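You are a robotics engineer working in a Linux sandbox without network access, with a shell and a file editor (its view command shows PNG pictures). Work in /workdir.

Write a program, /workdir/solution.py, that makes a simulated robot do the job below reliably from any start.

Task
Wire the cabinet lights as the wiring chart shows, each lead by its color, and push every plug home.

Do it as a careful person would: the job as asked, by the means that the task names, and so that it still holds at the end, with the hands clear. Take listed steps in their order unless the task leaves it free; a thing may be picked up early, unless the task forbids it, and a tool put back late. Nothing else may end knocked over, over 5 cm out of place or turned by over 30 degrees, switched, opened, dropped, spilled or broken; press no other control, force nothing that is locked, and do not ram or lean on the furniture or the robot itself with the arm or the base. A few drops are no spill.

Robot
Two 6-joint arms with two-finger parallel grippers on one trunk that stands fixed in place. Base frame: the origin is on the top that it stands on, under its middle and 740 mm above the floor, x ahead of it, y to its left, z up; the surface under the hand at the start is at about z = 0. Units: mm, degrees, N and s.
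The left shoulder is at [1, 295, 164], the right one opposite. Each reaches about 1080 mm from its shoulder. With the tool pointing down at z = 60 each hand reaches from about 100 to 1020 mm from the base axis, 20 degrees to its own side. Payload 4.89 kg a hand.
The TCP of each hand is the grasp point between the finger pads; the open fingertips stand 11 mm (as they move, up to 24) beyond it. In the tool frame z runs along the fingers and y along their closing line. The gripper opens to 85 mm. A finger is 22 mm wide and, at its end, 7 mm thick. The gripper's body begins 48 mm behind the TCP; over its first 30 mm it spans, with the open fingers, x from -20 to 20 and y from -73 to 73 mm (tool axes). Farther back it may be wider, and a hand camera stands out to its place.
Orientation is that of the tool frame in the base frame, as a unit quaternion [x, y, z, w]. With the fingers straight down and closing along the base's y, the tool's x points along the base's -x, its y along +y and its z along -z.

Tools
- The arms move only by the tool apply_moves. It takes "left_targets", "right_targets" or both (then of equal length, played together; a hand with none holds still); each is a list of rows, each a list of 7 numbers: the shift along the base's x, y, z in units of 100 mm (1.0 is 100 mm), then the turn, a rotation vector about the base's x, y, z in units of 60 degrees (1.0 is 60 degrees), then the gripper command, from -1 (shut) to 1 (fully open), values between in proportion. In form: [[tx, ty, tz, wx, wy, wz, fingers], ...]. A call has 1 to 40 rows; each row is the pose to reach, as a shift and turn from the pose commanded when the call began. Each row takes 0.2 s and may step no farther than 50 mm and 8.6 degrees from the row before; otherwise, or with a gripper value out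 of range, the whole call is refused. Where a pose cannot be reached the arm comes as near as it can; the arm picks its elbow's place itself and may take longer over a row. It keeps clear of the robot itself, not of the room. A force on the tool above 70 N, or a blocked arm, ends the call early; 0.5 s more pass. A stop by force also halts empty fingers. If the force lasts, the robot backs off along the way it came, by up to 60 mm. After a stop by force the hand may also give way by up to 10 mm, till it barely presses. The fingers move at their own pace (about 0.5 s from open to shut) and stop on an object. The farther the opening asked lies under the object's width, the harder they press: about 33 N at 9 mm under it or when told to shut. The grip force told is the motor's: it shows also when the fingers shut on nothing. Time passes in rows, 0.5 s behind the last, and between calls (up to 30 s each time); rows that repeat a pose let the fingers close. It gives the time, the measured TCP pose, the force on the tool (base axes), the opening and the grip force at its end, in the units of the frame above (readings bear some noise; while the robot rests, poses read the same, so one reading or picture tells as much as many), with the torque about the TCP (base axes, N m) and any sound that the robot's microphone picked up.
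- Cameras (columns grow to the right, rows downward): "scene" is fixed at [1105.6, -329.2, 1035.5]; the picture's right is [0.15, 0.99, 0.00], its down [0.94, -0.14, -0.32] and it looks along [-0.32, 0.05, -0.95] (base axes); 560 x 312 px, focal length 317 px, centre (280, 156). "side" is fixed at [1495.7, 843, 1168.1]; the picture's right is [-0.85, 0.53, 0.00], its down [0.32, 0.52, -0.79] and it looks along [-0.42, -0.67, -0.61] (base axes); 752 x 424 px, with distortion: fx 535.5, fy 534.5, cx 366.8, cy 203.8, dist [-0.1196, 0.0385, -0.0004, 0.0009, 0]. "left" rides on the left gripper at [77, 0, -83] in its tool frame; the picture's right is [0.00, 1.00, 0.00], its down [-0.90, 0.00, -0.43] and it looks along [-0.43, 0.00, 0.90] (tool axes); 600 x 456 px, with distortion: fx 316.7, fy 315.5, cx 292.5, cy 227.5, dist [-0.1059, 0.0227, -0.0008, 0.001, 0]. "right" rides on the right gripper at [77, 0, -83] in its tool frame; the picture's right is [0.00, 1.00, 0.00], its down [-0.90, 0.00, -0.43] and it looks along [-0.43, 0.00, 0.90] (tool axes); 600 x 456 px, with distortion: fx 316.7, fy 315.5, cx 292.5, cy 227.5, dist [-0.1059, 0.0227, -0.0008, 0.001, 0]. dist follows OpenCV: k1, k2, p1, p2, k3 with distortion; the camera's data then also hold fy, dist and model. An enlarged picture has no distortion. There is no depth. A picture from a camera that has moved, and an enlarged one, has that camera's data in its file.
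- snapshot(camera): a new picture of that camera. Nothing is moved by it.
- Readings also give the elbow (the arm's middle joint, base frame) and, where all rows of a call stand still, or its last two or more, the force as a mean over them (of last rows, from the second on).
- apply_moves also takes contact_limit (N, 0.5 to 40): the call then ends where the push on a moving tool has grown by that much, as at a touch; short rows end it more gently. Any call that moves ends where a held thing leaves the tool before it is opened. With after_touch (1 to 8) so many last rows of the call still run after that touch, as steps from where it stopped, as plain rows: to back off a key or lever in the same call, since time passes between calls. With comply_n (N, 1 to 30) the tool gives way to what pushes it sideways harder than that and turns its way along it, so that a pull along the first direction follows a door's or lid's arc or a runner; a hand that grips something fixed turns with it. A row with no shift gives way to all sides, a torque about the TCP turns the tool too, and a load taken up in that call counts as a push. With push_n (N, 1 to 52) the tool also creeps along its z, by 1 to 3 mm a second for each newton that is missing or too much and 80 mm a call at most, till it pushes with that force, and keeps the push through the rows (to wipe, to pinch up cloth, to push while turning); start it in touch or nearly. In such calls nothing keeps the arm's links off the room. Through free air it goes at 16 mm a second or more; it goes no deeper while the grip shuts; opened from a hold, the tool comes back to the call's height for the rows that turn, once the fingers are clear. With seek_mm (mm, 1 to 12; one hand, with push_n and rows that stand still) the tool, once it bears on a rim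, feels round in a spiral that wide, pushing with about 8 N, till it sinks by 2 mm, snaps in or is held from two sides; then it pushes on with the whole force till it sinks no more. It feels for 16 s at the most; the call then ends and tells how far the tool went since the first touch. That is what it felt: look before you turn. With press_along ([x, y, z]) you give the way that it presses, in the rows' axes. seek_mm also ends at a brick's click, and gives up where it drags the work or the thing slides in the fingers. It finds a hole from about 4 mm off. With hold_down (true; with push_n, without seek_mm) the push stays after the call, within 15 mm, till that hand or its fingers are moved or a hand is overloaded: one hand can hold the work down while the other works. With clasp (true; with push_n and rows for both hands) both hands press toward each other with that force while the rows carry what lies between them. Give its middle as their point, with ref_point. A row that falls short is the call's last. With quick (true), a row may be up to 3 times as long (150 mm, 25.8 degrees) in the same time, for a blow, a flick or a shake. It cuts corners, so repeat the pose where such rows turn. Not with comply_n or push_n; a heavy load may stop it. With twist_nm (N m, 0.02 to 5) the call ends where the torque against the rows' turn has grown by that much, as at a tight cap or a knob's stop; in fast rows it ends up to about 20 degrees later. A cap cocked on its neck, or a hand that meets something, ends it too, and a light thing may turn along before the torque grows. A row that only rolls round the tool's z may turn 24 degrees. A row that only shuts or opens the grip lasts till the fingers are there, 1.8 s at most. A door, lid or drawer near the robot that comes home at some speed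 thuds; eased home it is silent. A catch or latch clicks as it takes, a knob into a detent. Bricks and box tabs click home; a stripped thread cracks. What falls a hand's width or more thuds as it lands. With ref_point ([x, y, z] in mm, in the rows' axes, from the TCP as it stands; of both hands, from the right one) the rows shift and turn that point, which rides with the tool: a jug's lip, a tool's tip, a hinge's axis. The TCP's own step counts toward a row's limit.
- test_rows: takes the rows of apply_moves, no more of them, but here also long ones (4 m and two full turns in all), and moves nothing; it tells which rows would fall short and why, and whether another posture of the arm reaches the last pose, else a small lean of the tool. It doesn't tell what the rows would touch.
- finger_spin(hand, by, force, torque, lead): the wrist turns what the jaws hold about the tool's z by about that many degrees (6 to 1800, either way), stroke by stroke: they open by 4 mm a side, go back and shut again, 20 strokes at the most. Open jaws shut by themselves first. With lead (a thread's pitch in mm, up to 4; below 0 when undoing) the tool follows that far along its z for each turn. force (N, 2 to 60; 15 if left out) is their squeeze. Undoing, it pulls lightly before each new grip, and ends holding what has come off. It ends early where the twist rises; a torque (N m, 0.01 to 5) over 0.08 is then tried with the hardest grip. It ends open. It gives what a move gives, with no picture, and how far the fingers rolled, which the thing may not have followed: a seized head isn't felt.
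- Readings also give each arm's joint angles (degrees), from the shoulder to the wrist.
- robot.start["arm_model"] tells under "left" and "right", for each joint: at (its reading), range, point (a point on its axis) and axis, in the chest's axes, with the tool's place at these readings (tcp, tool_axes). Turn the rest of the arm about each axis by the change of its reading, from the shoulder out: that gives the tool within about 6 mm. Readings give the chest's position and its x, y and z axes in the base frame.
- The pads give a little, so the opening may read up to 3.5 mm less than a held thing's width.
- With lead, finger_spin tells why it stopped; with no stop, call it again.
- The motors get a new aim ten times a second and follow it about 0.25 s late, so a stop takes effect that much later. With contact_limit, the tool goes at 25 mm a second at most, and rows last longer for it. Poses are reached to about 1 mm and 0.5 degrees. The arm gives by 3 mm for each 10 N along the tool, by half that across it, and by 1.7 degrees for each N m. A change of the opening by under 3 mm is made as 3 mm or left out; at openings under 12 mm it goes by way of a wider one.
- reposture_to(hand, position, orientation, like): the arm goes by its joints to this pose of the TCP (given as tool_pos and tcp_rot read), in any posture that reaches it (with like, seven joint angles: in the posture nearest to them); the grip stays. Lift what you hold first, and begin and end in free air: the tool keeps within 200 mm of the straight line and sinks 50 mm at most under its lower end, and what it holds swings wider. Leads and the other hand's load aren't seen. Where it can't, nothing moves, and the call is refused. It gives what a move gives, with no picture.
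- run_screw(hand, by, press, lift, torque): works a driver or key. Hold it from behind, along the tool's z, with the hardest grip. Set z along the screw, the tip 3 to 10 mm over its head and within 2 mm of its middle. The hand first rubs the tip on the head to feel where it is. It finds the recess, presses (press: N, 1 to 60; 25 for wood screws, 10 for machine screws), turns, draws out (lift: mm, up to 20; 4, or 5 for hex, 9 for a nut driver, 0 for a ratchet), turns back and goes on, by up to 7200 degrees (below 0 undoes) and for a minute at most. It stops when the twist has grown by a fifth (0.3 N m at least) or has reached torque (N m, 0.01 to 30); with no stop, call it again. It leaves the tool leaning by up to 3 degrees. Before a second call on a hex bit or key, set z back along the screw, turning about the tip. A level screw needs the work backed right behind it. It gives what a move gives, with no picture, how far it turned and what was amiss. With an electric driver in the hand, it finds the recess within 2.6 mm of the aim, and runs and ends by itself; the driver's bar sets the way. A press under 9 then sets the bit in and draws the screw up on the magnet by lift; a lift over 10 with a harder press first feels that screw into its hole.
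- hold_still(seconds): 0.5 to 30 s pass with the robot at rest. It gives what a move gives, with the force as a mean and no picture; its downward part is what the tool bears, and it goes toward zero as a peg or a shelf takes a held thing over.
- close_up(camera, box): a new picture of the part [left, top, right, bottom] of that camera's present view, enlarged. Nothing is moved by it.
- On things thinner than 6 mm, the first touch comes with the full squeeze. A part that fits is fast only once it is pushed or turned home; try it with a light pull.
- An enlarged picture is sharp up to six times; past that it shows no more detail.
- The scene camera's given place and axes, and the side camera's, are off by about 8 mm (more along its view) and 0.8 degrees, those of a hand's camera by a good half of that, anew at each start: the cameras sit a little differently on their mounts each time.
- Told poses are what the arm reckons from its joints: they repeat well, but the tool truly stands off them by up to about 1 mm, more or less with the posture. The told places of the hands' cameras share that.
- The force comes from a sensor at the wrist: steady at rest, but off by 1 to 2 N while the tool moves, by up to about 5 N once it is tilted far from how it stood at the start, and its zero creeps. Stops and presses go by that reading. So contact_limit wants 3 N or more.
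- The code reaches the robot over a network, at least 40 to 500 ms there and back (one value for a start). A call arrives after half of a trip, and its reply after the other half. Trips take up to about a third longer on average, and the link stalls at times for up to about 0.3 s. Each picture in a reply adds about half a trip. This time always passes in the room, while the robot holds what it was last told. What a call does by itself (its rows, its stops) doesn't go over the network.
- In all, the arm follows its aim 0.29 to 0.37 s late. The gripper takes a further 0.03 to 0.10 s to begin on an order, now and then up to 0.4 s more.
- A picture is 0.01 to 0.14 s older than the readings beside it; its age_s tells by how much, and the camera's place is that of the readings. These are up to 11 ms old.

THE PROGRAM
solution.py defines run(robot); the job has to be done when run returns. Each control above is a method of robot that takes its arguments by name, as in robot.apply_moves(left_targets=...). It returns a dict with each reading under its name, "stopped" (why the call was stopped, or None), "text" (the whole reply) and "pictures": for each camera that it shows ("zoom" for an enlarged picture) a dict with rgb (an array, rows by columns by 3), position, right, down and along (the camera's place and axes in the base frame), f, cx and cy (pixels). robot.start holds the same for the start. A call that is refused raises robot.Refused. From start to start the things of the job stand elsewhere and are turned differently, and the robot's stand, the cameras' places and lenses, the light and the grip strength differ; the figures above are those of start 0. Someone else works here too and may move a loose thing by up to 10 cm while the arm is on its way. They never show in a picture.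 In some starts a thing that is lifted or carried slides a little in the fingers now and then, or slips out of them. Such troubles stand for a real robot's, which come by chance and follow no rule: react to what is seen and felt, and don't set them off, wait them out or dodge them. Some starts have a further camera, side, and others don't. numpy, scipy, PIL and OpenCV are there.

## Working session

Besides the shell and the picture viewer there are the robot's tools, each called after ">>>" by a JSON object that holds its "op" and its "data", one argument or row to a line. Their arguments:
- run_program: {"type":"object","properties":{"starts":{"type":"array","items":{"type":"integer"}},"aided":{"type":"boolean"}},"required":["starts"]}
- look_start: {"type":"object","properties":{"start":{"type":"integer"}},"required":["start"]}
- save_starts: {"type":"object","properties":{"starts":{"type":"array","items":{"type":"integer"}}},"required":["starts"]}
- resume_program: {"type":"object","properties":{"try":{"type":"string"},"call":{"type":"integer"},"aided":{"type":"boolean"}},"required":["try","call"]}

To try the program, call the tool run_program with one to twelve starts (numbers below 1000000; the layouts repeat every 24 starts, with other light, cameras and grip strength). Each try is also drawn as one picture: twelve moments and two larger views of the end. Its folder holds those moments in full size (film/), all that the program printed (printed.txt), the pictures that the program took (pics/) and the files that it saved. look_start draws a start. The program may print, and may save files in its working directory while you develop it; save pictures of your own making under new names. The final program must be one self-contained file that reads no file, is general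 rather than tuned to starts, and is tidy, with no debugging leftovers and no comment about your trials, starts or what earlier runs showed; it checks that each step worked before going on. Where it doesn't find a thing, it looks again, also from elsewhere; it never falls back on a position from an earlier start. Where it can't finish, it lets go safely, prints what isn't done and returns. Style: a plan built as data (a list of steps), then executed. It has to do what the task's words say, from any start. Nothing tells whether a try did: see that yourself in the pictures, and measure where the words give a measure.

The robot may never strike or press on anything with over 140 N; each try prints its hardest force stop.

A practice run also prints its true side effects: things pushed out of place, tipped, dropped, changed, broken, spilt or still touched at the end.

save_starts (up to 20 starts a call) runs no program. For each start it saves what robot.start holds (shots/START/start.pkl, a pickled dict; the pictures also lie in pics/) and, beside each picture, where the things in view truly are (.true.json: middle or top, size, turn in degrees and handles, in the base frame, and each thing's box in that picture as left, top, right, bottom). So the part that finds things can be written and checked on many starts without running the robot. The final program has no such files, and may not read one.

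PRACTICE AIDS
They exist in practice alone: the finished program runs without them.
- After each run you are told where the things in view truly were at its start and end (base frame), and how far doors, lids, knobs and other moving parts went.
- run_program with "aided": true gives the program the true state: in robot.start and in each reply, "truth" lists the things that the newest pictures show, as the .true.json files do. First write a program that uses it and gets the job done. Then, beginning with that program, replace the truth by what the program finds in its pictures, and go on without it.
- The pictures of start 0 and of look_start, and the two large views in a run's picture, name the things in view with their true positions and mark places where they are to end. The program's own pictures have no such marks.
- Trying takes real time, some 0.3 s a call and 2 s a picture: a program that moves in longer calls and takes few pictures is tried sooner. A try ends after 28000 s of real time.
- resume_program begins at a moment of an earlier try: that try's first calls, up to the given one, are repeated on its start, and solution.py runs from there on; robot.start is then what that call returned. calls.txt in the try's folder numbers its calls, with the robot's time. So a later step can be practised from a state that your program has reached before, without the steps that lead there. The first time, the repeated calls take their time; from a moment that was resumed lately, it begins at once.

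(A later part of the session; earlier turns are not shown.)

```bash
cd /workdir && cat src/h_job.py
```

```text
# ---------------------------------------------------------------- the plan

@dataclass(frozen=True)
class Step:
    """Push a plug of this lead home in this socket."""

    color: str
    socket: int

    def __str__(self):
        return f"{self.color} lead into {SOCKETS[self.socket]}"


def build_plan(bench):
    """The steps, ordered so that no lead crosses itself and few plugs get buried under what is wired before them."""
    steps, spots = [], []
    for color, sockets in bench.wiring.items():
        steps += [Step(color, socket) for socket in sockets]
        lying = [bench.rail.local(plug.frame.origin)[:2] for plug in bench.lead(color) or []]
        spots += lying or [(150, bench.sockets[socket]) for socket in sockets]
    goals = bench.sockets[[step.socket for step in steps]]

    def harm(early, late):
        """What the earlier step does to the later one's plug, where it lies or where its mate drags it."""
        (u, v), goal, other_end = spots[late], goals[early], goals[early ^ 1]
        dragged = np.clip(v, goals[late ^ 1] - SLACK, goals[late ^ 1] + SLACK)
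        places = [(u, v)] if dragged == v else [(u, v), (LANE, dragged)]
        buried = max(3 * ramp(-out, -130, -50) * np.exp(-((along - goal) / 32) ** 2) for out, along in places)
        if late == early ^ 1:
            return buried + 2 * ((v - goal) * np.sign(other_end - goal) < 20)
        return buried + 0.3 * ((v - goal) * (v - other_end) < 0)

    count = len(steps)
    harms = np.array([[harm(early, late) for late in range(count)] for early in range(count)])
    orders = np.array(list(permutations(range(count))))
    costs = sum(harms[orders[:, first], orders[:, second]] for first, second in combinations(range(count), 2))
    return [steps[k] for k in orders[np.argmin(costs + 0.2 * np.count_nonzero(np.diff(orders // 2), axis=1))]]


# ---------------------------------------------------------------- carrying it out

class Job:
    """Carries out steps with the right hand."""

    def __init__(self, robot):
        self.arm = Arm(robot, "right")
        self.bench = Bench(robot, self.arm)
        self.grasp = self.held = None  # the last grasp; while it holds a plug, that plug's frame in the hand
        self.tried = []  # every grasp so far, with its plug
        self.sought = None  # a plug that was seen, until it is gripped
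        self.queue, self.unplugged = [], 0  # the steps ahead; how many were undone to make room
        self.unsure = False  # whether the sockets need looking at

    @property
    def holding(self):
        return self.held is not None and self.arm.opening > (2 * HALF - 3 if self.grasp.back < BODY else 1.0)

    def execute(self, plan):
        """Do the steps, look the work over and go back to whatever isn't done. Gives the steps left."""
        for _ in range(ROUNDS):
            self.queue = [step for step in plan if step.socket not in self.bench.seated]
            while self.queue:
                self.complete(self.queue.pop(0))
            home = self.inspect()
            if len(home) == len(plan):
                break
        return [step for step in plan if step.socket not in home]

    def complete(self, step):
        """Try a step until its plug is seated."""
        for _ in range(TRIES):
            for other in self.queue:
                if self.buries(step, other):
                    self.attempt(self.lay_aside, other)
            self.attempt(self.wire, step)
            if self.sought:
                self.attempt(self.make_room, step, self.sought)
            if self.unsure or "pop" in self.arm.heard:
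                self.inspect()
            if step.socket in self.bench.seated:
                return

    def attempt(self, action, step, *details):
        try:
            note("=====", action.__name__, step)  #DEBUG
            action(step, *details)
        except Trouble as trouble:
            print(f"{step}: {trouble}")
            note("TROUBLE", trouble)  #DEBUG
            self.let_go(step)

    def inspect(self):
        """Look at all seated plugs, and push any that stands out once more. Gives the sockets that were found in order."""
        self.unsure, home = False, []
        self.arm.heard.clear()
        for socket, gap in self.bench.gaps().items():
            step = Step(self.bench.seated[socket], socket)
            if gap is None:
                print(f"{step}: the plug isn't in the socket")
                del self.bench.seated[socket]
            elif gap > FLUSH:
                self.attempt(self.push_again, step, gap)
            else:
                home.append(socket)
        return home

    def buries(self, step, other):
        """Whether the plug of a step, once seated, would cover the lying plug of another lead's step."""
        plug = self.bench.plug_for(other)
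        return plug is not None and other.color != step.color and self.bench.beside(step.socket, plug) < 24

    def lay_aside(self, step):
        self.pick(*self.find(step))
        self.let_go(step)

    def make_room(self, step, plug):
        """Help a plug that could not be gripped: unplug what stands over it, or rake it in if it lies far out."""
        bench, self.sought = self.bench, None
        bench.forget(plug)
        bench.loose.append(plug)
        socket = min(bench.seated, key=lambda socket: bench.beside(socket, plug), default=None)
        if socket is not None and bench.beside(socket, plug) < 38 and self.unplugged < len(SOCKETS):
            self.attempt(self.unplug, Step(bench.seated[socket], socket))
        elif self.arm.posture((plug.frame @ Grasp().hand()).shifted(LIFT * UP)) is None:
            self.rake_in(plug)

    def unplug(self, step):
        """Take a seated plug out and lay it aside; its step comes next."""
        self.unplugged += 1
        self.grip_seated(step, 0.0)
        self.queue.insert(0, step)
        self.let_go(step)

    def rake_in(self, plug):
        """Lean the shut fingers out over a plug and draw it toward the robot."""
        x, y, _ = plug.frame.origin - self.arm.shoulder
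        outward, boxes = Frame(plug.frame.origin, np.degrees(np.arctan2(y, x))), self.bench.obstacles()
        for lean, side in product((20, 28, 36), (1, -1)):
            rake = Grasp(back=30, yaw=90 * side, roll=-lean * side, opening=0)
            start, end = outward @ rake.hand(), outward @ rake.hand(-70)
            if self.bench.allows(start.shifted(LIFT * UP)) and clearance(end, 0, boxes) > 3:
                self.arm.travel(start.shifted(LIFT * UP), opening=0)
                self.arm.move(start, end, contact_limit=5)
                self.arm.travel(self.arm.pose.shifted(LIFT * UP))
                return
        raise Trouble("the plug is out of reach")

    def wire(self, step):
        self.pick(*self.find(step))
        if not can_insert(self.held):
            raise Trouble("the plug has to be gripped anew, in a better place")
        self.carry(self.bench.seat(step.socket, READY))
        self.measure(step)
        self.push_home(step)

    def find(self, step):
        """Look at the plug for this step from close above. Gives the plug and the view."""
        bench, self.sought = self.bench, None
        for eye in ([-35, 0, 210], [-35, 0, 190], [0, 75, 210], [0, -75, 210], [40, 0, 240]):
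            bench.scan([step.color])
            plug = bench.plug_for(step) or next((plug for plug in bench.loose if plug.color == step.color), None)
            if plug is None:
                break
            self.sought, above = plug, bench.rail.inverse() @ plug.frame
            yaw = above.yaw if abs(above.yaw) <= YAW_LIMIT else wrap(above.yaw + 180)
            place = Frame(above.origin, yaw).world(eye)
            view = bench.look([max(place[0], min(above.origin[0], 10)), *place[1:]], yaw)
            for seen in bench.note_plugs(view):
                if seen.color == step.color and seen.distance(plug) < 25:
                    self.sought = seen
                    return seen, view
            bench.forget(plug)
        raise Trouble("the plug isn't found")

    def pick(self, plug, view):
        arm, cords = self.arm, Cords(view, plug)
        tried = [grasp for other, grasp in self.tried if other.color == plug.color and other.distance(plug) < 15]
        self.grasp = grasp = choose_grasp(plug, cords, self.bench, tried)
        note(grasp, "plug", self.bench.rail.local(plug.frame.origin), plug.frame.yaw)  #DEBUG
        self.tried.append((plug, grasp))
        entry, pose = plug.frame @ grasp.hand(grasp.entry), plug.frame @ grasp.hand()
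        if not arm.travel(entry.shifted(LIFT * UP), opening=grasp.opening):
            raise Trouble("the hand didn't get over the plug")
        if not arm.move(entry, contact_limit=5):
            landed = arm.pose.origin[2] - entry.origin[2]
            if landed > 3.0:
                raise Trouble("the fingers met something on the way down")
            entry, pose = (frame.shifted((max(landed, 0) + 0.7) * UP) for frame in (entry, pose))
            arm.move(entry)
        if grasp.entry and not arm.move(pose, contact_limit=5):
            raise Trouble("the fingers met something beside the plug")
        self.shut(pose.inverse() @ plug.frame)
        self.bench.forget(plug)
        if grasp.back > BODY or cords.between(-BODY - PIN - 3, grasp.back + max(grasp.entry, 0) + FINGER_HALF) > 10:
            self.tow(self.bench.within_reach(pose.shifted(plug.frame.axes @ [30, 0, 2])))

    def shut(self, held):
        """Shut the fingers on a plug that has this frame in the hand."""
        self.arm.grip(0)
        low, high = (2 * HALF - 1.6, 2 * HALF + 1.3) if self.grasp.back < BODY else (1.0, 10.0)
        if not low < self.arm.opening < high:
            raise Trouble(f"the fingers shut to {self.arm.opening:.1f} mm")
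        self.held, self.sought = held, None

    def tow(self, *poses):
        """Move with the plug in the hand, heedful of its cord."""
        arrived = self.arm.travel(*poses, contact_limit=7)
        if not self.holding:
            raise Trouble("the plug slipped out")
        if not arrived:
            raise Trouble("the lead is caught")

    def carry(self, goal):
        """Bring the held plug to a frame, on a lane in front of the rail."""
        rail, hand, now = self.bench.rail, self.held.inverse(), self.arm.aim @ self.held
        start, end, out = rail.inverse() @ now, rail.inverse() @ goal, self.bench.overhang(now)
        (u, v, z), (goal_u, goal_v, _) = start.origin + [out, 0, 0], end.origin
        path = [Frame([u, v, z + 2], rotation=start.rotation)] if out else []
        path.append(Frame([u, v, CARRY_Z], rotation=start.rotation))
        if u < LANE:
            path.append(Frame([LANE, v, CARRY_Z], rotation=start.rotation))
        path.append(Frame([max(goal_u, LANE), goal_v, CARRY_Z], rotation=end.rotation))
        self.tow(*[self.bench.within_reach(rail @ frame @ hand) for frame in path], goal @ hand)

    def measure(self, step):
        """See how the plug sits in the fingers."""
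        hand, held = self.arm.pose, self.held
        view = self.bench.picture(IN_HAND_BOX)
        pads = [Box(hand, [-FINGER_HALF, min(ys), -FINGERTIP], [FINGER_HALF, max(ys), 20])
                for ys in ((HALF - 0.7, 22), (0.7 - HALF, -22))]
        boxes = pads + self.bench.fixtures()
        level = fit_plug(view, step.color, lambda x: hand @ held @ Frame([*x, 0]), [0, 0], boxes)
        slid = fit_plug(view, step.color, lambda x: level.frame @ Frame(x[:3], pitch=3 * x[3]), [0, 0, 0.1, 0.1], boxes)
        plug = slid if slid.match > max(level.match + 0.025, 0.88) else level
        measured = hand.inverse() @ plug.frame
        note_held(self, view, hand, held, plug, level, slid)  #DEBUG
        if plug.match < 0.62 or not can_insert(measured):
            raise Trouble("the plug has shifted in the fingers")
        self.held = measured

    def hand_at(self, step, out):
        return self.bench.seat(step.socket, out) @ self.held.inverse()

    def gap(self, step):
        """How far the held plug stands out from home."""
        return self.bench.seat(step.socket).local(self.arm.pose.world(self.held.origin))[0]

    def push_home(self, step):
        """Lead the pin into the socket, feeling for the hole if it meets the rim, and seat the plug."""
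        arm = self.arm
        arm.heard.discard("snap")
        arm.move(self.hand_at(step, PIN + 5), self.hand_at(step, 3.5), contact_limit=28)
        if self.holding and self.gap(step) > PIN - 2.2:
            note("seek", self.gap(step))  #DEBUG
            arm.move(self.hand_at(step, self.gap(step)))
            arm.move(rest=2, push_n=10, seek_mm=6, press_along=(-self.bench.rail.axes[:, 0]).tolist())
            arm.aim = arm.pose
            if self.gap(step) > PIN - 2.2:
                raise Trouble("the pin didn't find the socket")
            self.held = arm.pose.inverse() @ self.bench.seat(step.socket, self.gap(step))
        self.press(step)

    def press(self, step):
        """Push the plug, whose pin is in its socket, until it snaps home; then leave it."""
        for depth in (6, 9):
            if self.holding:
                self.arm.move(self.hand_at(step, -depth), contact_limit=35)
            note("pressed", depth, round(self.gap(step), 2), self.arm.heard)  #DEBUG
            if "snap" in self.arm.heard:
                break
        snapped = "snap" in self.arm.heard
        if self.holding and self.gap(step) > (3.0 if snapped else 1.2):
            raise Trouble("the plug didn't go home")
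        self.bench.seated[step.socket] = step.color
        self.unsure = not (snapped and self.holding)
        self.arm.move(self.hand_at(step, self.gap(step) - 0.5))
        self.release()

    def grip_seated(self, step, gap):
        """Grip a plug that is in its socket and stands out so far."""
        self.grasp = Grasp(back=4, opening=22)
        pose = self.bench.seat(step.socket, gap) @ self.grasp.hand()
        self.arm.travel(pose.shifted(40 * UP), opening=self.grasp.opening)
        if not self.arm.move(pose, contact_limit=5):
            raise Trouble("the fingers met something on the way down")
        self.shut(self.grasp.hand().inverse())
        del self.bench.seated[step.socket]

    def push_again(self, step, gap):
        self.grip_seated(step, gap)
        self.arm.heard.discard("snap")
        self.press(step)

    def release(self):
        """Open the fingers a little, if they are shut, and rise clear of everything."""
        if self.arm.aim_opening < 2 * HALF:
            self.arm.grip(22)
        self.held = None
        pose = self.arm.pose
        up = pose.shifted(max(CLEAR_Z - pose.origin[2], 0) * UP)
        self.arm.travel(pose.shifted(min(25, up.origin[2] - pose.origin[2]) * UP), self.bench.within_reach(up))

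    def let_go(self, step):
        """Lay a held plug down where it is easy to take again, and take the hand away."""
        if self.holding:
            if self.gap(step) < READY - 3 and self.arm.pose.world(self.held.origin)[2] > SOCKET_Z - 10:
                self.arm.move(self.arm.pose.shifted(self.bench.rail.axes[:, 0] * READY), contact_limit=20)
            try:
                self.carry(self.free_spot(step).shifted(12 * UP))
            except Trouble as trouble:
                print(f"{step}: {trouble}")
        if self.holding:
            down = self.grasp.hand().origin[2] + HALF + 0.5 - self.arm.aim.origin[2]
            self.arm.move(self.arm.aim.shifted(down * UP), contact_limit=4)
            self.bench.loose.append(Plug(step.color, self.arm.pose @ self.held, 0.9))
        self.release()

    def free_spot(self, step):
        """A frame on the bench for the held plug: in easy reach, clear of other plugs, pin toward the rail."""
        bench, hand = self.bench, self.grasp.hand()
        now = bench.rail.inverse() @ self.arm.pose @ self.held
        heading = np.sign(now.yaw) * (185 - YAW_LIMIT) if self.grasp.yaw else 0.0
        taken = [plug.frame.world([x, 0, 0]) for plug in bench.loose for x in (-20, 0, 30, 60)]
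        taken += [bench.seat(socket, out).origin for socket in range(len(SOCKETS)) for out in (0, 30, 60, 90)
                  if socket != step.socket and (out < 90 or socket in bench.seated)]
        spots = [bench.rail @ Frame([u, v, HALF], heading) for u in (65, 90, 115) for v in now.origin[1] + np.arange(-120, 121, 15)
                 if bench.sockets[0] < v < bench.sockets[-1] + 100]

        def cost(spot):
            room = min([np.linalg.norm((spot.origin - point)[:2]) for point in taken] + [55])
            ways = np.linalg.norm(spot.origin - [bench.rail.world(now.origin), bench.seat(step.socket).origin], axis=1)
            return 0.1 * ways.sum() - room

        for spot in sorted(spots, key=cost):
            if clearance(spot @ hand, 22, bench.obstacles()) > 2 and all(
                    bench.allows(pose.shifted(LIFT * UP)) for pose in (spot @ hand, spot @ Grasp().hand())):
                return spot
        raise Trouble("there is no free spot for the plug")


def clear_the_way(robot, arm):
    """Raise both hands over all that stands on the bench, and draw the left one back to its own side."""
    left = Arm(robot, "left")
    parked = Frame((left.shoulder + [340, -160, 0]) * [1, 1, 0] + (SAFE_Z + 60) * UP)
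    left.travel(left.aim.shifted(max(parked.origin[2] - left.aim.origin[2], 0) * UP), parked)
    arm.travel(arm.aim.shifted(max(SAFE_Z - arm.aim.origin[2], 0) * UP))


def run(robot):
    begin(robot)  #DEBUG
    job = Job(robot)
    try:
        clear_the_way(robot, job.arm)
        job.bench.survey()
        job.bench.scan(COLORS)
        plan = build_plan(job.bench)
        print("Plan:", "; ".join(map(str, plan)))
        left = job.execute(plan)
        print("Not done: " + "; ".join(map(str, left)) if left else "All plugs are home.")
    except (Trouble, robot.Refused) as trouble:
        print(f"The wiring isn't finished: {trouble}")
        if job.held is not None:
            job.release()
    finish(job)  #DEBUG
```

```bash
cd /workdir && cat src/f_bench.py src/g_grasp.py
```

```text
# ---------------------------------------------------------------- what is known of the bench

class Bench:
    """Looks around with the hand's camera and keeps what it has found."""

    def __init__(self, robot, arm):
        self.robot, self.arm, self.mount = robot, arm, np.zeros(6)
        self.rail = self.sockets = self.chart = self.wiring = self.palette = None
        self.loose = []  # the plugs last seen lying on the bench
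        self.seated = {}  # socket: the color of the plug in it

    def allows(self, pose):
        """Whether the arm reaches this pose and stays clear of the chart."""
        spheres = self.arm.spheres(pose)
        if spheres is None:
            return False
        return self.chart is None or bool(np.all(self.chart.distance(spheres[:, :3]) > spheres[:, 3] + 8))

    def within_reach(self, pose):
        """The pose, drawn toward the shoulder as far as is needed."""
        inward = (self.arm.shoulder - pose.origin) * [1, 1, 0]
        for shift in range(0, 250, 10):
            nearer = pose.shifted(inward * shift / np.linalg.norm(inward))
            if self.allows(nearer):
                return nearer
        raise Trouble("a pose is out of reach")

    def picture(self, box=None):
        if box is None:
            view = View(self.robot.snapshot(camera=self.arm.side)["pictures"][self.arm.side], self.mount)
        else:
            view = View(self.robot.close_up(camera=self.arm.side, box=box)["pictures"]["zoom"], self.mount)
        return self.palette.paint(view) if self.palette else view

    def look(self, place, yaw=0.0, pitch=0.0):
        """Take a picture with the camera at, or near, this place in the rail's frame."""
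        self.arm.travel(self.within_reach(self.rail @ Frame(place, yaw, pitch) @ Frame(-CAMERA_IN_HAND)), opening=FULLY_OPEN)
        return self.picture()

    def survey(self):
        """Find the rail, calibrate the camera on its labels, read the chart and measure the sockets."""
        views = [self.find_rail(), self.look([-120, 30, 430], pitch=30), self.look([-40, 0, 230])]
        self.calibrate(views)
        self.palette = Palette(views[0], self.rail)
        self.find_wiring(self.palette.paint(views[1]))
        self.find_sockets(views)

    def find_rail(self):
        for ahead, left in ((620, -20), (580, 200), (580, -240), (760, -20), (480, -20)):
            spot = (self.arm.shoulder + [ahead, left, 0]) * [1, 1, 0]
            self.arm.travel(Frame(spot + SAFE_Z * UP), opening=FULLY_OPEN)
            view = self.picture()
            score, self.rail = match_labels(view, Frame(spot + [20, 0, 0]), (200, 300), np.arange(-24, 25, 2))
            note("rail", score, self.rail.origin, self.rail.yaw)  #DEBUG
            if score > 0.6:
                return view
        raise Trouble("the rail isn't found")

    def calibrate(self, views, sockets=(), holes=()):
        """Fit the camera's mount and the rail to the labels in these views, and to any holes. Gives the sockets."""
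        labelled = []
        for view in views:
            score, rail = match_labels(view, self.rail, (25, 25), (-2, 0, 2))
            edges = label_edges(view, rail, 3) if score > 0.55 else None
            labelled += [(view, edges)] if edges else []
        if not labelled:
            raise Trouble("the dimmer's labels can't be made out")
        self.mount, self.rail, sockets, misfit = adjust(self.mount, self.rail, sockets, labelled, holes)
        note("adjusted", self.mount, self.rail.origin, round(self.rail.yaw, 2), sockets, round(misfit, 2), len(labelled))  #DEBUG
        if misfit > 0.8:
            raise Trouble("the views of the rail don't agree")
        for view in views:
            view.remount(self.mount)
        return sockets

    def find_wiring(self, view):
        reading = read_chart(view, self.rail)
        for place in ([-120, -60, 450], [-120, 120, 450], [-60, 30, 480], [-170, 30, 480]):
            reading = reading or read_chart(self.look(place, pitch=30), self.rail)
        if reading is None:
            raise Trouble("the chart can't be read")
        self.wiring, top = reading
        length = CHART_TOP / np.cos(np.radians(CHART_LEAN))
        self.chart = Box(top @ Frame(CHART_TOP * UP, pitch=-CHART_LEAN), [-4, -CHART_HALF, -length], [0, CHART_HALF, 0])
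        note("chart", self.wiring, top.origin, top.yaw)  #DEBUG

    def find_sockets(self, views):
        """Look back at the socket faces, from more places if not all holes show."""
        sides = []
        for places in (([120, -40, 200], [120, 110, 200], [120, 350, 175]),
                       ([110, -110, 170], [110, 40, 170], [110, 230, 170], [110, 400, 170])):
            sides += [self.look(place, yaw=-140, pitch=-20) for place in places]
            self.calibrate(views + sides)
            holes = [find_holes(view, self.rail) for view in sides]
            sockets = group_holes(sides, holes, self.rail)
            note("holes", [len(h) for h in holes], sockets)  #DEBUG
            if len(sockets) == len(SOCKETS) and np.abs(sockets[1:5] - (np.arange(4) - 1.5) * LABEL_PITCH).max() < 5:
                self.sockets = self.calibrate(views + sides, sockets, list(zip(sides, holes)))
                return
        raise Trouble("not all sockets are found")

    def seat(self, socket, out=0.0):
        """The frame of a plug that stands so far out from its home in this socket."""
        return self.rail @ Frame([BODY + out, self.sockets[socket], SOCKET_Z])

    def beside(self, socket, plug):
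        """How far a lying plug is to the side of a socket, if it is near enough to the rail to be under its lead."""
        out, aside, _ = self.seat(socket).local(plug.frame.origin)
        return abs(aside) if out < 72 else np.inf

    def fixtures(self):
        """Boxes around the rail's plate, its devices and the chart."""
        first, last = self.sockets[0], self.sockets[-1]
        return [Box(self.rail, [-RAIL_DEPTH, first - PLATE_END, 0], [-2, last + PLATE_END, PLATE_TOP]),
                Box(self.rail, [-RAIL_DEPTH, first - DEVICE_END, 0], [0, last + DEVICE_END, RAIL_TOP]), self.chart]

    def obstacles(self, plugs=()):
        """Boxes, down to the bench, around the fixtures, these loose plugs, the seated ones and their cords' stiff ends."""
        parts = ((-BODY - PIN, -BODY, 3), (-BODY, BODY, HALF), (BODY, BODY + BOOT, 4))
        stiff = ((BODY + BOOT, BODY + BOOT + STIFF, 6),)
        pieces = [*product([plug.frame for plug in plugs], parts), *product(map(self.seat, self.seated), parts + stiff)]
        return self.fixtures() + [Box(frame, [front, -half, -frame.origin[2]], [rear, half, half])
                                  for frame, (front, rear, half) in pieces]

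    def overhang(self, frame):
        """How far a plug at this frame has to be drawn away from the rail before it can be lifted."""
        points, boxes = frame.world(np.vstack([PIN_SHAPE, BODY_SHAPE, BOOT_SHAPE])), self.obstacles()
        for out in range(0, 100, 10):
            if min(box.distance(points + out * self.rail.axes[:, 0]).min() for box in boxes) > 4:
                return out
        return 0

    def note_plugs(self, view):
        """Bring the list of loose plugs up to date with a view."""
        seated = [Box(self.seat(s), [-BODY, -HALF - 2, -HALF], [BODY + BOOT, HALF + 2, HALF]) for s in self.seated]
        found = find_plugs(view, self.rail, self.fixtures() + seated)

        def outdated(plug):
            plain = view.shows(plug.frame.origin, 60) and view.project(plug.frame.origin)[1] < 0.55 * view.size[1]
            return plain or any(other.color == plug.color and plug.distance(other) < 20 for other in found)

        self.loose = found + [plug for plug in self.loose if not outdated(plug)]
        note_plugs(self, found)  #DEBUG
        return found

    def lead(self, color):
        """The best finds for the loose plugs of a lead, in order along the rail; None unless all are there."""
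        count = 2 - list(self.seated.values()).count(color)
        plugs = sorted((plug for plug in self.loose if plug.color == color and plug.match > 0.7), key=lambda plug: -plug.match)
        return sorted(plugs[:count], key=lambda plug: self.rail.local(plug.frame.origin)[1]) if len(plugs) >= count else None

    def plug_for(self, step):
        """The loose plug that is to go into a step's socket, or None."""
        plugs = self.lead(step.color)
        return plugs[0 if step.socket == self.wiring[step.color][0] else -1] if plugs else None

    def forget(self, plug):
        self.loose = [other for other in self.loose if other is not plug]

    def scan(self, colors):
        """Look from one place after another until the loose plugs of these colors are found."""
        first, last, here = self.sockets[0], self.sockets[-1], self.rail.local(self.arm.pose.origin)[1]
        rounds = ([(-30, first + 120, 380), (-50, last + 40, 380)],
                  [(50, v, 280) for v in np.linspace(first - 40, last + 120, 4)],
                  [(-130, last + 170, 340), (-60, first - 120, 340)],
                  [(-10, v, 230) for v in np.linspace(first - 20, last + 150, 6)])
        for places in rounds:
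            for place in sorted(places, key=lambda place: abs(place[1] - here)):
                if all(self.lead(color) is not None for color in colors):
                    return
                self.note_plugs(self.look(place))

    def gaps(self):
        """How far each seated plug stands out from home, as seen from above; None where it is gone."""
        gaps = {}
        for group in np.split(np.arange(len(SOCKETS)), [5]):
            view = self.look([25, self.sockets[group[[0, -1]]].mean(), 200])
            for socket in set(group.tolist()) & set(self.seated):
                home = self.seat(socket)
                plug = fit_plug(view, self.seated[socket], lambda x: home @ Frame([x[0], x[1], 0]), [0, 0.1], self.fixtures())
                out, aside, _ = home.local(plug.frame.origin)
                note("inspect", socket, round(out, 2), round(aside, 2), round(plug.match, 2))  #DEBUG
                gaps[socket] = out if plug.match > 0.62 and abs(aside) < 3 and out < PIN + 2 else None
        return gaps


# ---------------------------------------------------------------- choosing a grasp

@dataclass(frozen=True)
class Grasp:
    """How the hand takes a lying plug."""

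    back: float = 3.0  # where it grips, behind the body's middle; far back it takes the boot or the cord
    yaw: float = 0.0
    pitch: float = 0.0
    roll: float = 0.0
    opening: float = 24.0
    entry: float = 0.0  # it comes down so far along the plug and slides in, which brushes a cord off it
    tips: float = 2.0  # the fingertips' height over the bench

    def hand(self, along=0.0):
        """The hand in the plug's frame."""
        pitch, roll = np.radians([self.pitch, self.roll])
        corner = FINGER_HALF * abs(np.sin(pitch)) + (self.opening / 2 + 7) * abs(np.sin(roll))
        height = FINGERTIP + (self.tips - HALF + corner) / (np.cos(pitch) * np.cos(roll))
        return Frame([self.back + along, 0, 0], self.yaw, self.pitch, self.roll) @ Frame(height * UP)


def finger_points(opening):
    """Points all over both fingers and their links, in the hand's frame."""
    thickness = ((-24, 7), (-18, 7), (-14, 13), (-2, 13), (10, 14), (18, 27), (26, 32), (36, 42), (48, 55))
    return np.array([[x, side * (opening / 2 + y), z] for z, thick in thickness for y in np.linspace(0, thick, 4)
                     for x in np.linspace(-FINGER_HALF, FINGER_HALF, 5) for side in (1, -1)])


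def clearance(hand, opening, boxes):
    """How near the fingers or the camera come to these boxes."""
    points, camera = hand.world(finger_points(opening)), hand.world(CAMERA_IN_HAND)
    return min(min(box.distance(points).min(), box.distance(camera) - CAMERA_RADIUS) for box in boxes)


def can_insert(held):
    """Whether a plug that has this frame in the hand is gripped well and can go home ahead of the fingers."""
    yaw, pitch, roll = held.angles
    device = Box(Frame([-BODY, 0, -SOCKET_Z]), [-RAIL_DEPTH, -200, 0], [0, 200, RAIL_TOP])
    firm = held.origin[2] > -FINGERTIP - 2 and abs(held.inverse().world([0, 0, -19])[0]) < 11
    return firm and abs(yaw) < 5 and abs(pitch) < 20 and abs(roll) < 4 and clearance(held.inverse(), 2 * HALF, [device]) > 1.0


class Cords:
    """The cords that a view from above shows around a lying plug."""

    def __init__(self, view, plug):
        self.x, self.y = np.mgrid[-70:101, -30:31]
        flat, top = (plug.frame.world(np.stack([self.x, self.y, 0 * self.x + z], axis=-1)) for z in (-2, HALF))
        own = np.abs(self.y) < np.where(np.abs(self.x) < BODY + 4, HALF + 2.5, HALF)
        self.beside = (view.sample(view.other_colors(None), flat) > 0.6) & ~own
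        self.across = (view.sample(view.other_colors(plug.color), top) > 0.6) & (np.abs(self.y) < HALF)

    def between(self, front, rear):
        """The area of cord that lies across the plug's line in this stretch."""
        stretch = (self.x >= front) & (self.x <= rear)
        sides = [np.sum(self.beside & stretch & (side * self.y > 0) & (side * self.y < 14)) for side in (1, -1)]
        return np.sum(self.across & stretch) + min(sides)

    def underfoot(self, front, rear, opening):
        """The area of cord that the fingers would sweep over in this stretch."""
        return np.sum(self.beside & (self.x >= front) & (self.x <= rear) & (np.abs(self.y) < opening / 2 + 10))


def choose_grasp(plug, cords, bench, tried):
    """The plainest grasp that the arm reaches, that misses all obstacles and that differs from those tried."""
    yaw = 0.0 if abs(plug.frame.yaw) <= YAW_LIMIT else 180.0
    leans = [(pitch, 0) for pitch in (0, -8, 8, -16, 16, -24, 24)] + list(product((0, -12, 12), (-10, 10)))
    options, reach = [], FINGER_HALF + 2
    for (pitch, roll), back in product(leans, (3, 6, 12, -5, 27, 38)):
        plain = Grasp(back, yaw, pitch, roll)
        if not bench.allows(plug.frame @ plain.hand()):
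            continue
        cost = 0.3 * (abs(back - 3) + abs(pitch) + abs(roll)) + (0 if can_insert(plain.hand().inverse()) else 15)
        for entry, opening in product((0, 20, -20, 30, -30, 42, -42), (24, 19)):
            front, rear = back + min(entry, 0) - reach, back + max(entry, 0) + reach
            tips = 1.0 if back > BODY else 4.5 if cords.underfoot(front, rear, opening) > 4 else 2.0
            grasp = Grasp(back, yaw, pitch, roll, opening, entry, tips)
            tangle = min(cords.between(back + entry - reach, back + entry + reach), 60)
            repeats = sum(abs(back + entry - other.back - other.entry) < 10 for other in tried)
            options.append((cost + 0.1 * abs(entry) + 0.5 * (24 - opening) + 0.5 * tangle + 12 * repeats, grasp))
    options.sort(key=lambda option: option[0])
    boxes = bench.obstacles([other for other in bench.loose if 10 < other.distance(plug) < 150])
    for margin, tolerance in ((2.5, 12), (0.8, np.inf)):
        for cost, grasp in options:
            if cost > options[0][0] + tolerance:
                break
            poses = [plug.frame @ grasp.hand(along) for along in {grasp.entry, grasp.entry / 2, 0}]
            if all(clearance(pose, grasp.opening, boxes) > margin for pose in poses) and all(
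                    bench.allows(pose.shifted(LIFT * UP)) for pose in poses):
                return grasp
    raise Trouble("there is no way to grip the plug")
```

```bash
cd /workdir && cat src/c_rail.py src/d_color.py src/e_plug.py; cat build.sh; cat dev/faults.py; cat dev/sumr.py
```

```text
# ---------------------------------------------------------------- the rail and its sockets

def match_labels(view, around, reach, yaws):
    """Find the dimmer's row of four dark labels near a guess of the rail. Gives (score, rail)."""
    inner = np.log(cv2.GaussianBlur(view.grey, (0, 0), 0.7) + 10)
    pattern = np.ones((34, 158), np.float32)
    for k in range(4):
        pattern[4:30, 8 + 38 * k:36 + 38 * k] = 0
    best = (-1.0, around)
    for yaw in yaws:
        frame = Frame(around.origin, around.yaw + yaw)
        corner = frame.world([LABEL_U - 16.5 - reach[0], -78.5 - reach[1], RAIL_TOP])
        points = grid(corner, frame.axes[:, 1], frame.axes[:, 0], 158 + 2 * reach[1], 34 + 2 * reach[0])
        flat = cv2.morphologyEx(view.sample(inner, points, 4.0), cv2.MORPH_OPEN, np.ones((1, 7), np.uint8))
        scores = cv2.matchTemplate(flat, pattern, cv2.TM_CCOEFF_NORMED)
        scores *= cv2.matchTemplate(flat, pattern, cv2.TM_CCOEFF) > 0.045 * pattern.size
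        _, score, _, (column, row) = cv2.minMaxLoc(scores)
        if score > best[0]:
            best = (score, Frame(frame.world([row - reach[0], column - reach[1], 0]), frame.yaw))
    return best


def label_edges(view, rail, reach):
    """Points on the labels' edges: their rays, the axis across each edge and its place on that axis."""
    pixels, axes, places = [], [], []
    offsets = np.arange(-reach, reach + 0.01, 0.1)
    for k in range(4):
        middle = np.array([LABEL_U, (k - 1.5) * LABEL_PITCH, RAIL_TOP])
        for axis, sign in ((0, 1), (0, -1), (1, 1), (1, -1)):
            for along in (-9, -3, 3, 9):
                points = np.tile(middle, (len(offsets), 1))
                points[:, 1 - axis] += along
                points[:, axis] += sign * (LABEL_HALF[axis] + offsets)
                line = view.project(rail.world(points))
                profile = map_coordinates(view.grey, line[:, ::-1].T, order=1, cval=np.nan)
                slope = gaussian_filter1d(profile, 5, order=1, mode="nearest")
                peak = int(np.argmax(slope))
                if np.isnan(profile).any() or not 3 < peak < len(offsets) - 4:
                    continue
                if profile[peak:].max() > 1.5 * profile[:peak].min() + 10:
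                    pixels.append(line[peak])
                    axes.append(axis)
                    places.append(middle[axis] + sign * LABEL_HALF[axis])
    if len(pixels) < 16:
        return None
    return view.rays(pixels), np.array(axes), np.array(places)


def find_holes(view, rail):
    """Rays to the dark round holes that show in the plane of the socket faces."""
    pitch = 0.5
    points = grid(rail.world([0, -320, SOCKET_Z + 14]), rail.axes[:, 1] * pitch, -UP * pitch, 1640, 57)
    face = view.sample(view.grey, points)
    radius = np.hypot(*np.mgrid[-13:14, -13:14]) * pitch
    disc = (radius > SOCKET_RADIUS).astype(np.float32)
    scores = cv2.matchTemplate(cv2.copyMakeBorder(face, *[13] * 4, cv2.BORDER_REPLICATE), disc, cv2.TM_CCOEFF_NORMED)
    peaks = (scores > 0.72) & (scores == cv2.dilate(scores, np.ones((21, 21), np.uint8)))
    holes = []
    for row, column in zip(*np.nonzero(peaks[13:-13, 13:-13])):
        patch = face[row:row + 27, column:column + 27]
        rim, core = patch[(radius > 5) & (radius < 6.6)], patch[radius < 2].mean()
        if core < 0.7 * np.percentile(rim, 5) and np.median(rim) - core > 10:
            weight = np.clip(np.median(rim) * 0.8 - patch, 0, None) * (radius < 5)
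            holes.append(np.tensordot(weight, points[row:row + 27, column:column + 27], 2) / weight.sum())
    return view.rays(view.project(holes)) if holes else np.zeros((0, 3))


def on_face(view, rays, rail):
    return rail.local(view.hit(rays, rail.origin, rail.axes[:, 0]))


def group_holes(views, holes, rail):
    """Sort the holes of all views into sockets. Gives the sockets' v, in order."""
    found = [on_face(view, rays, rail) for view, rays in zip(views, holes)]
    along = np.sort([v for _, v, z in np.vstack(found) if abs(z - SOCKET_Z) < 4])
    groups = np.split(along, np.nonzero(np.diff(along) > 10)[0] + 1)
    return np.array([np.median(group) for group in groups if len(group)])


def adjust(mount, rail, sockets, edge_sets, hole_sets):
    """Fit the camera's mount, the rail and its sockets to all that was seen. Also gives the misfit."""
    matched = []
    for view, rays in hole_sets:
        seen = on_face(view, rays, rail)
        gaps = np.hypot(seen[:, 1:2] - sockets, seen[:, 2:3] - SOCKET_Z)
        near = gaps.min(axis=1) < 5
        matched.append((view, rays[near], gaps.argmin(axis=1)[near]))

    def misfit(x):
        trial, parts = Frame([x[6], x[7], 0], x[8]), [x[:3] / 30, x[3:6] / 3]
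        for view, (rays, axes, places) in edge_sets:
            view.remount(x[:6])
            seen = trial.local(view.hit(rays, RAIL_TOP * UP, UP))
            parts.append((seen[np.arange(len(axes)), axes] - places) * 150 / (view.place[2] - RAIL_TOP))
        for view, rays, index in matched:
            view.remount(x[:6])
            seen = on_face(view, rays, trial)
            parts += [2 * (seen[:, 1] - x[9:][index]), 2 * (seen[:, 2] - SOCKET_Z)]
        return np.concatenate(parts)

    fit = least_squares(misfit, [*mount, *rail.origin[:2], rail.yaw, *sockets], loss="cauchy", f_scale=0.7)
    return fit.x[:6], Frame([*fit.x[6:8], 0], fit.x[8]), fit.x[9:], float(np.median(np.abs(fit.fun)))


# ---------------------------------------------------------------- colors and the chart

class Palette:
    """Tells the leads' colors apart for this camera and light. The rail, where it isn't burnt out, serves as grey."""

    def __init__(self, view, rail):
        along, out = rail.axes[:, 1], rail.axes[:, 0]
        top = view.sample(view.rgb, grid(rail.world([15 - RAIL_DEPTH, -180, 40]), along, out, 460, 85)).reshape(-1, 3)
        sound = (top < BURNT) & (top[:, 1:2] < BURNT)
        self.gain = (np.sum(top[:, 1:2] * sound, axis=0) / np.sum(top * sound, axis=0)).astype(np.float32)
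        bench = view.sample(view.rgb, grid(rail.world([20, -120, 0]), along, out, 240, 60))
        self.bench_yellow = float(np.median(self.scores(bench)["yellow"]))

    def scores(self, rgb):
        """How red, yellow, blue and green each pixel is. A burnt-out channel is at least as bright as its neighbor."""
        red, green, blue = cv2.split(rgb * self.gain)
        burnt = np.moveaxis(rgb > BURNT, -1, 0)
        green = np.maximum(green, blue * burnt[1])
        red, blue = np.maximum(red, green * burnt[0]), np.maximum(blue, green * burnt[2])
        scale = np.maximum(np.maximum(red, green), blue) + 20
        return {"red": np.minimum(red - 2 * green + blue, red - blue) / scale,
                "yellow": (np.minimum(green, 3 * red - 2 * green) - blue) / np.maximum(green + 20, 0.7 * scale),
                "blue": (blue - np.maximum(red, green)) / scale,
                "green": (green - np.maximum(red, blue)) / scale}

    def paint(self, view):
        """Give the view a soft mask, 0 to 1, for each color."""
        scores = self.scores(cv2.GaussianBlur(view.rgb, (0, 0), 0.6))
        limits = {"red": (0.08, 0.28), "yellow": (self.bench_yellow + 0.11, self.bench_yellow + 0.26),
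                  "blue": (0.08, 0.25), "green": (0.03, 0.21)}
        view.colors = {color: ramp(scores[color], *limits[color]) for color in COLORS}
        glare = view.rgb[..., 1] > BURNT  # it washes out the top of a yellow plug
        filled = cv2.morphologyEx(view.colors["yellow"], cv2.MORPH_CLOSE, cv2.getStructuringElement(cv2.MORPH_ELLIPSE, (17, 17)))
        view.colors["yellow"][glare] = filled[glare]
        return view


def read_chart(view, rail):
    """Follow the chart's colored lines. Gives ({color: its two sockets}, the chart's frame), or None."""
    paper = cv2.dilate(cv2.GaussianBlur(view.rgb, (0, 0), 1), np.ones((15, 15), np.uint8))
    black = np.all(view.rgb < 0.42 * paper, axis=2)
    ways = {}
    for color, mask in view.colors.items():
        ink = ((mask > 0.35) & ~black).astype(np.uint8)
        patches = cv2.dilate(cv2.morphologyEx(ink, cv2.MORPH_OPEN, np.ones((8, 14), np.uint8)), np.ones((9, 9), np.uint8))
        _, pieces, sizes, _ = cv2.connectedComponentsWithStats(ink & (1 - patches))
        long_enough = np.maximum(sizes[:, cv2.CC_STAT_WIDTH], sizes[:, cv2.CC_STAT_HEIGHT]) >= 15
        rows, columns = np.nonzero((pieces > 0) & long_enough[pieces])
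        if len(rows) < 30:
            return None
        rays = view.rays(np.stack([columns, rows], axis=1))
        behind = rail.local(view.hit(rays, PLATE_TOP * UP, UP))[:, 0] < -RAIL_DEPTH - 25
        ways[color] = rays[behind]
    if min(len(rays) for rays in ways.values()) < 30:
        return None

    # The lines run level, so they line up best when seen along the board; their tops give its place.
    level = view.hit(np.vstack(list(ways.values())), TERMINAL_Z * UP, UP)
    yaws = rail.yaw + np.arange(-35, 35.1, 0.5)
    depths = [Frame([0, 0, 0], yaw).local(level)[:, 0] for yaw in yaws]
    best = int(np.argmax([np.sum(np.bincount(((depth - depth.min()) / 2).astype(int)) ** 2.0) for depth in depths]))
    slope = np.tan(np.radians(CHART_LEAN))
    across = Frame([0, 0, 0], yaws[best])
    top_edge = np.percentile(depths[best], 1) - (CHART_TOP - TERMINAL_Z) * slope
    ends = []
    for color, rays in ways.items():
        ink = across.local(view.hit(rays, across.world([top_edge, 0, CHART_TOP]), across.world([1, 0, slope])))
        ink = ink[ink[:, 2] > TERMINAL_Z - 58]
        stubs = np.sort(ink[ink[:, 2] > TERMINAL_Z - 9, 1])
        stubs = [group for group in np.split(stubs, np.nonzero(np.diff(stubs) > 8)[0] + 1) if len(group) > 3]
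        if len(stubs) != 2 or np.abs(np.percentile(ink[:, 1], [2, 98]) - [s.mean() for s in stubs]).max() > 8:
            return None
        ends += [(stub.mean(), color) for stub in stubs]
    ends.sort()
    wiring = {color: [index for index, end in enumerate(ends) if end[1] == color] for color in COLORS}
    return wiring, Frame(across.world([top_edge, (ends[0][0] + ends[-1][0]) / 2, 0]), yaws[best])


# ---------------------------------------------------------------- plugs in pictures

def ring(x, radius):
    angles = np.arange(12) * np.pi / 6
    return np.stack([np.full(12, x), radius * np.cos(angles), radius * np.sin(angles)], axis=1)


def octagon(x, half):
    return np.array([[x, a * y, b * z] for y, z in ((half, half - 2), (half - 2, half)) for a in (1, -1) for b in (1, -1)])


BODY_SHAPE = np.vstack([octagon(-BODY, HALF - 1.5), octagon(2 - BODY, HALF), octagon(BODY - 2, HALF), octagon(BODY, HALF - 1.5)])
BOOT_SHAPE = np.vstack([ring(BODY, 4.0), ring(BODY + BOOT, 2.9)])
CORD_SHAPE = np.vstack([ring(BODY + BOOT, 1.75), ring(BODY + BOOT + 6, 1.75)])
PIN_SHAPE = np.vstack([ring(-BODY, 2.75), ring(2.5 - BODY - PIN, 2.75), ring(-BODY - PIN, 1.6)])


@dataclass
class Plug:
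    color: str
    frame: Frame
    match: float

    def distance(self, other):
        return float(np.linalg.norm(self.frame.origin - other.frame.origin))


def cover(view, points, pixels, soft):
    """How far these pixels lie in the outline of a convex thing, 0 to 1, over an edge so many pixels soft."""
    corners = view.project(points)
    corners = corners[cv2.convexHull(corners.astype(np.float32), returnPoints=False)[:, 0]]
    sides = np.roll(corners, -1, axis=0) - corners
    normals = sides[:, ::-1] * [1, -1] / (np.linalg.norm(sides, axis=1, keepdims=True) + 1e-9)
    outside = (pixels @ normals.T - np.sum(corners * normals, axis=1)).max(axis=1)
    return np.clip(0.5 - outside / soft, 0, 1)


def outline(view, frame, pixels, soft):
    """The colored part of a plug at this frame, as the view would show it."""
    body, boot, cord, pin = (cover(view, frame.world(shape), pixels, soft)
                             for shape in (BODY_SHAPE, BOOT_SHAPE, CORD_SHAPE, PIN_SHAPE))
    colored = np.maximum(body, np.maximum(boot, cord))
    return colored * (1 - pin) if frame.local(view.place)[0] < -BODY else colored


def fit_plug(view, color, frame_at, stiffness, boxes):
    """Fit the parameters of frame_at, each held to zero by its stiffness, to what these boxes leave in sight."""
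    stiffness, numbers, plug = np.array(stiffness, float), np.zeros(len(stiffness)), None
    scale = view.focal[0] / np.linalg.norm(frame_at(numbers).origin - view.place)
    others = view.other_colors(color)
    for soft in (5.0, max(0.8, 2.0 / scale)):
        frame, stride = frame_at(numbers), max(1, int(0.4 * scale))
        side = HALF + 2.0 + soft
        around = Box(frame, [-BODY - PIN - 2, -side, -HALF], [BODY + BOOT + 4, side, HALF]).corners
        corners = view.project(around)
        low = np.clip(corners.min(axis=0), 0, view.size).astype(int)
        high = np.clip(corners.max(axis=0), 0, view.size).astype(int)
        pixels = np.mgrid[low[0]:high[0]:stride, low[1]:high[1]:stride].reshape(2, -1).T
        weight = cover(view, around, pixels, 1.0) * (1 - others[pixels[:, 1], pixels[:, 0]])
        pixels, weight = pixels[weight > 0.3], weight[weight > 0.3]
        if len(pixels) >= 100:
            spots = view.hit(view.rays(pixels), frame.origin, frame.axes[:, 2])
            in_sight = ~np.any([box.hides(view.place, spots) for box in boxes], axis=0)
            pixels, weight = pixels[in_sight], weight[in_sight]
        if len(pixels) < 100:
            return Plug(color, frame, 0.0)
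        seen = cv2.GaussianBlur(view.colors[color], (0, 0), 0.28 * soft * scale)[pixels[:, 1], pixels[:, 0]]

        def misfit(x):
            return np.concatenate([weight * (outline(view, frame_at(x), pixels, soft * scale) - seen),
                                   np.repeat(stiffness * x, 25) * scale / stride / 5])

        numbers = least_squares(misfit, numbers, loss="soft_l1", f_scale=0.3, method="dogbox",
                                xtol=1e-3, ftol=1e-3, max_nfev=20).x
        drawn = weight * outline(view, frame_at(numbers), pixels, soft * scale)
        match = np.minimum(drawn, weight * seen).sum() / (np.maximum(drawn, weight * seen).sum() + 1e-6)
        in_view = drawn.sum() * (stride / scale) ** 2 / (4 * BODY * HALF)
        plug = Plug(color, frame_at(numbers), float(match * min(1.0, 0.6 + in_view)))
    return plug


def plug_patterns():
    """Top views of a plug at every 15 degrees: positive on it, negative around it."""
    x, y = np.mgrid[-32:33, -32:33]
    for yaw in range(0, 360, 15):
        along, across, _ = np.moveaxis(Frame([0, 0, 0], yaw).local(np.stack([x, y, 0 * x], axis=-1)), -1, 0)
        body = (np.abs(along) <= BODY) & (np.abs(across) <= HALF)
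        tail = (along > BODY) & (along < 32) & (np.abs(across) <= 2.5)
        near = ((np.abs(along) <= BODY + 4) & (np.abs(across) <= HALF + 4)) | ((along > 0) & (np.abs(across) <= 7))
        around = (np.abs(along) < 28) & (np.abs(across) < 17) & ~near
        yield yaw, ((body | tail) / np.sum(body | tail) - around / np.sum(around)).astype(np.float32)


def find_plugs(view, rail, boxes):
    """The plugs that lie on the bench in this view; boxes are the known things that may hide some of it."""
    points = grid(rail.world([-200, -380, HALF]), rail.axes[:, 1], rail.axes[:, 0], 1060, 480)
    patterns, plugs = list(plug_patterns()), []
    for color in COLORS:
        flat = view.sample(view.colors[color], points)
        blobs = cv2.GaussianBlur(flat, (0, 0), 5)
        seeds = (blobs > 0.42) & (blobs == cv2.dilate(blobs, np.ones((9, 9), np.uint8))) & (cv2.blur(flat, (41, 41)) < 0.62)
        padded = cv2.copyMakeBorder(flat, *[44] * 4, cv2.BORDER_CONSTANT)
        for row, column in zip(*np.nonzero(seeds)):
            spot = points[row, column]
            if any(box.hides(view.place, spot) for box in boxes) or any(
                    plug.color == color and np.all(np.abs(plug.frame.local(spot)) < [BODY + 3, HALF + 3, 9]) for plug in plugs):
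                continue
            patch = padded[row:row + 89, column:column + 89]
            score, (right, down), yaw = max((*cv2.minMaxLoc(cv2.matchTemplate(patch, pattern, cv2.TM_CCORR))[1::2], yaw)
                                            for yaw, pattern in patterns)
            if score < 0.45:
                continue
            guesses = [Frame(spot + rail.axes @ [down - 12, right - 12, 0], rail.yaw + yaw + turn) for turn in (0, 180)]
            plug = max((fit_plug(view, color, lambda x: guess @ Frame([x[0], x[1], 0], 3 * x[2]), [0, 0, 0], boxes)
                        for guess in guesses), key=lambda fitted: fitted.match)
            whole = view.shows(plug.frame.world([[-BODY, 0, 0], [BODY + BOOT, 0, 0]]), 3)
            if whole and plug.match > 0.62 and all(plug.distance(other) > 10 for other in plugs):
                plugs.append(plug)
    return plugs
#!/bin/bash
cd /workdir
if [ "$1" = final ]; then cat src/*.py | grep -v '#DEBUG' > solution.py; else cat src/*.py dev/dbg.py > solution.py; fi
cat src/*.py | grep -v '#DEBUG' > dev/S.py
python -m py_compile solution.py && wc -l solution.py

# TEST ONLY: exercises the recovery code
COUNT = {"carry": 0, "pick": 0, "push": 0}
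_carry, _pick, _push = Job.carry, Job.pick, Job.push_home


def _drop(job):
    job.arm.grip(26)
    job.arm.move(rest=2)
    job.arm.grip(0)


def carry(self, goal):
    if goal.origin[2] > 30:
        COUNT["carry"] += 1
        n = COUNT["carry"]
        if n in (1, 5, 8, 11):
            note("FAULT drop in carry", n)
            now = self.arm.aim @ self.held
            mid = (now.origin + goal.origin) / 2
            u, v, _ = self.bench.rail.local(mid)
            yaw = {1: 0, 5: 135, 8: -135, 11: 90}[n]
            _carry(self, self.bench.rail @ Frame([max(u, 75), v, 58], yaw))
            _drop(self)
    _carry(self, goal)


def pick(self, plug, view):
    COUNT["pick"] += 1
    shift = {3: [0, 13, 0], 9: [45, 30, 0], 14: [-24, 3, 0]}.get(COUNT["pick"])
    if shift:
        note("FAULT wrong place", shift)
        plug.frame = plug.frame @ Frame(shift)
    _pick(self, plug, view)


def push_home(self, step):
    COUNT["push"] += 1
    if COUNT["push"] in (3, 6):
        note("FAULT drop before the push")
        self.arm.move(self.hand_at(step, 12))
        _drop(self)
    _push(self, step)


Job.carry, Job.pick, Job.push_home = carry, pick, push_home
import sys,glob,re
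for d in sorted(glob.glob(f'/workdir/runs/{sys.argv[1]}_*')):
    L=open(d+'/log.txt').read().splitlines()
    j=min(float(m.group(1)) for l in L if "'contact_limit': 5" in l for m in [re.search(r'j4 ([\d.]+)',l)])
    g=[float(l.split()[2]) for l in L if l.startswith('inspect')]
    odd=[re.sub(r'[a-z]+=','',l.split(' plug')[0][5:]) for l in L if l.startswith('Grasp') and not re.search(r'back=[36], yaw=0.0, pitch=0, roll=0, opening=24, entry=0',l)]
    h=[m.groups() for l in L for m in [re.search(r'shift (\[.*?\]) pitch (\S+) match (\S+)/',l)] if m]
    big=[(a,b) for a,b,c in h if max(abs(float(x)) for x in a.strip('[]').split())>2.5]
    print(d.split('/')[-1],'j4 %.0f gap %.1f held %.2f'%(j,max(g),min(float(c) for a,b,c in h)),big or '',odd or '',[l[:60] for l in L if l.startswith(('TROUBLE','seek','===== lay','===== push'))] or '', [l[l.find('F ['):][:22] for l in L if 'STOP' in l] or '')
```

```bash
cd /workdir && ./build.sh && cat dev/dbg.py && ls runs | tail -30
```

```text
1287 solution.py

# DEBUG helpers
import pickle, time
LOG = {"truth": [], "n": 0}
np.set_printoptions(suppress=True, precision=2, linewidth=200)


def note(*args):
    with open("log.txt", "a") as f:
        print(*args, file=f)


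def begin(robot):
    for name in ("snapshot", "close_up", "apply_moves"):
        def wrapped(_f=getattr(robot, name), _name=name, **kw):
            r = _f(**kw)
            LOG["n"] += 1
            if _name != "apply_moves":
                LOG["truth"] = r.get("truth") or []
                note("  picture call", LOG["n"], _name)
            return r
        setattr(robot, name, wrapped)


def log_move(a, goal, options):
    r = a.reply
    note("  #%d t" % LOG["n"], r["time_s"], a.side[0], "pos", a.pose.origin, a.pose.angles.round(1), "err", (a.pose.origin - goal.origin).round(1), "F", a.reading("contact_force"), "open", a.opening,
         "j4", a.reading("joint angles")[3], {k: v for k, v in options.items() if k != "press_along"} or "", " ".join(line for line in r["text"].splitlines() if line.startswith("heard")), ("STOP " + r["stopped"][:110]) if r["stopped"] else "")


def true_plug(color, frame):
    return min([t for t in LOG["truth"] if t["name"] == color + " plug"], key=lambda t: np.linalg.norm(frame.origin - t["centre"]), default=None)


def note_plugs(bench, found):
    out = []
    for p in found:
        t = true_plug(p.color, p.frame)
        e = "" if t is None else " e%s/%.0f" % (p.frame.local(t["centre"]).round(1), wrap(t["yaw"] - 90 - p.frame.yaw))
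        out.append("%s%s/%.0f m%.2f%s" % (p.color[0], bench.rail.local(p.frame.origin)[:2].round(), p.frame.yaw, p.match, e))
    note("  plugs:", " | ".join(out))


def note_held(job, view, hand, held, plug, level, slid):
    t = true_plug(plug.color, plug.frame)
    d = (hand @ held).inverse() @ plug.frame
    note("  held: nominal", held.origin, "shift", d.origin, "pitch %.1f match %.3f/%.3f" % (d.angles[1], level.match, slid.match), "true", "" if t is None else (hand @ held).local(t["centre"]))
    pickle.dump((view.rgb.astype(np.uint8), {k: v for k, v in view.__dict__.items() if k not in ("rgb", "grey", "colors")}, hand.origin, hand.rotation.as_quat(), held.origin, held.rotation.as_quat(), plug.color, t, job.bench.palette.__dict__),
                open("held_%03d.pkl" % LOG["n"], "wb"))
    pix = np.mgrid[0:view.size[0], 0:view.size[1]].reshape(2, -1).T
    drawn = outline(view, plug.frame, pix, 1.0).reshape(view.size).T
    im = np.hstack([view.rgb, np.repeat(view.colors[plug.color][..., None] * 255, 3, 2)]).astype(np.uint8).copy()
    cs, _ = cv2.findContours((drawn > 0.5).astype(np.uint8), cv2.RETR_LIST, cv2.CHAIN_APPROX_NONE)
    cv2.drawContours(im, cs, -1, (255, 0, 255), 1)
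    cv2.drawContours(im, cs, -1, (255, 0, 255), 1, offset=(int(view.size[0]), 0))
    cv2.imwrite("held_%03d.jpg" % LOG["n"], im[:, :, ::-1])


def finish(job):
    note("end", job.arm.reply["time_s"])
    print("time", job.arm.reply["time_s"], "calls", LOG["n"])
020_start20
020_start51
020_start60
020_start69
020_start72
020_start89
021_start216
021_start217
021_start218
021_start219
021_start220
021_start221
021_start222
021_start223
021_start224
021_start225
021_start226
021_start227
022_start228
022_start229
022_start230
022_start231
022_start232
022_start233
022_start234
022_start235
022_start236
022_start237
022_start238
022_start239
```

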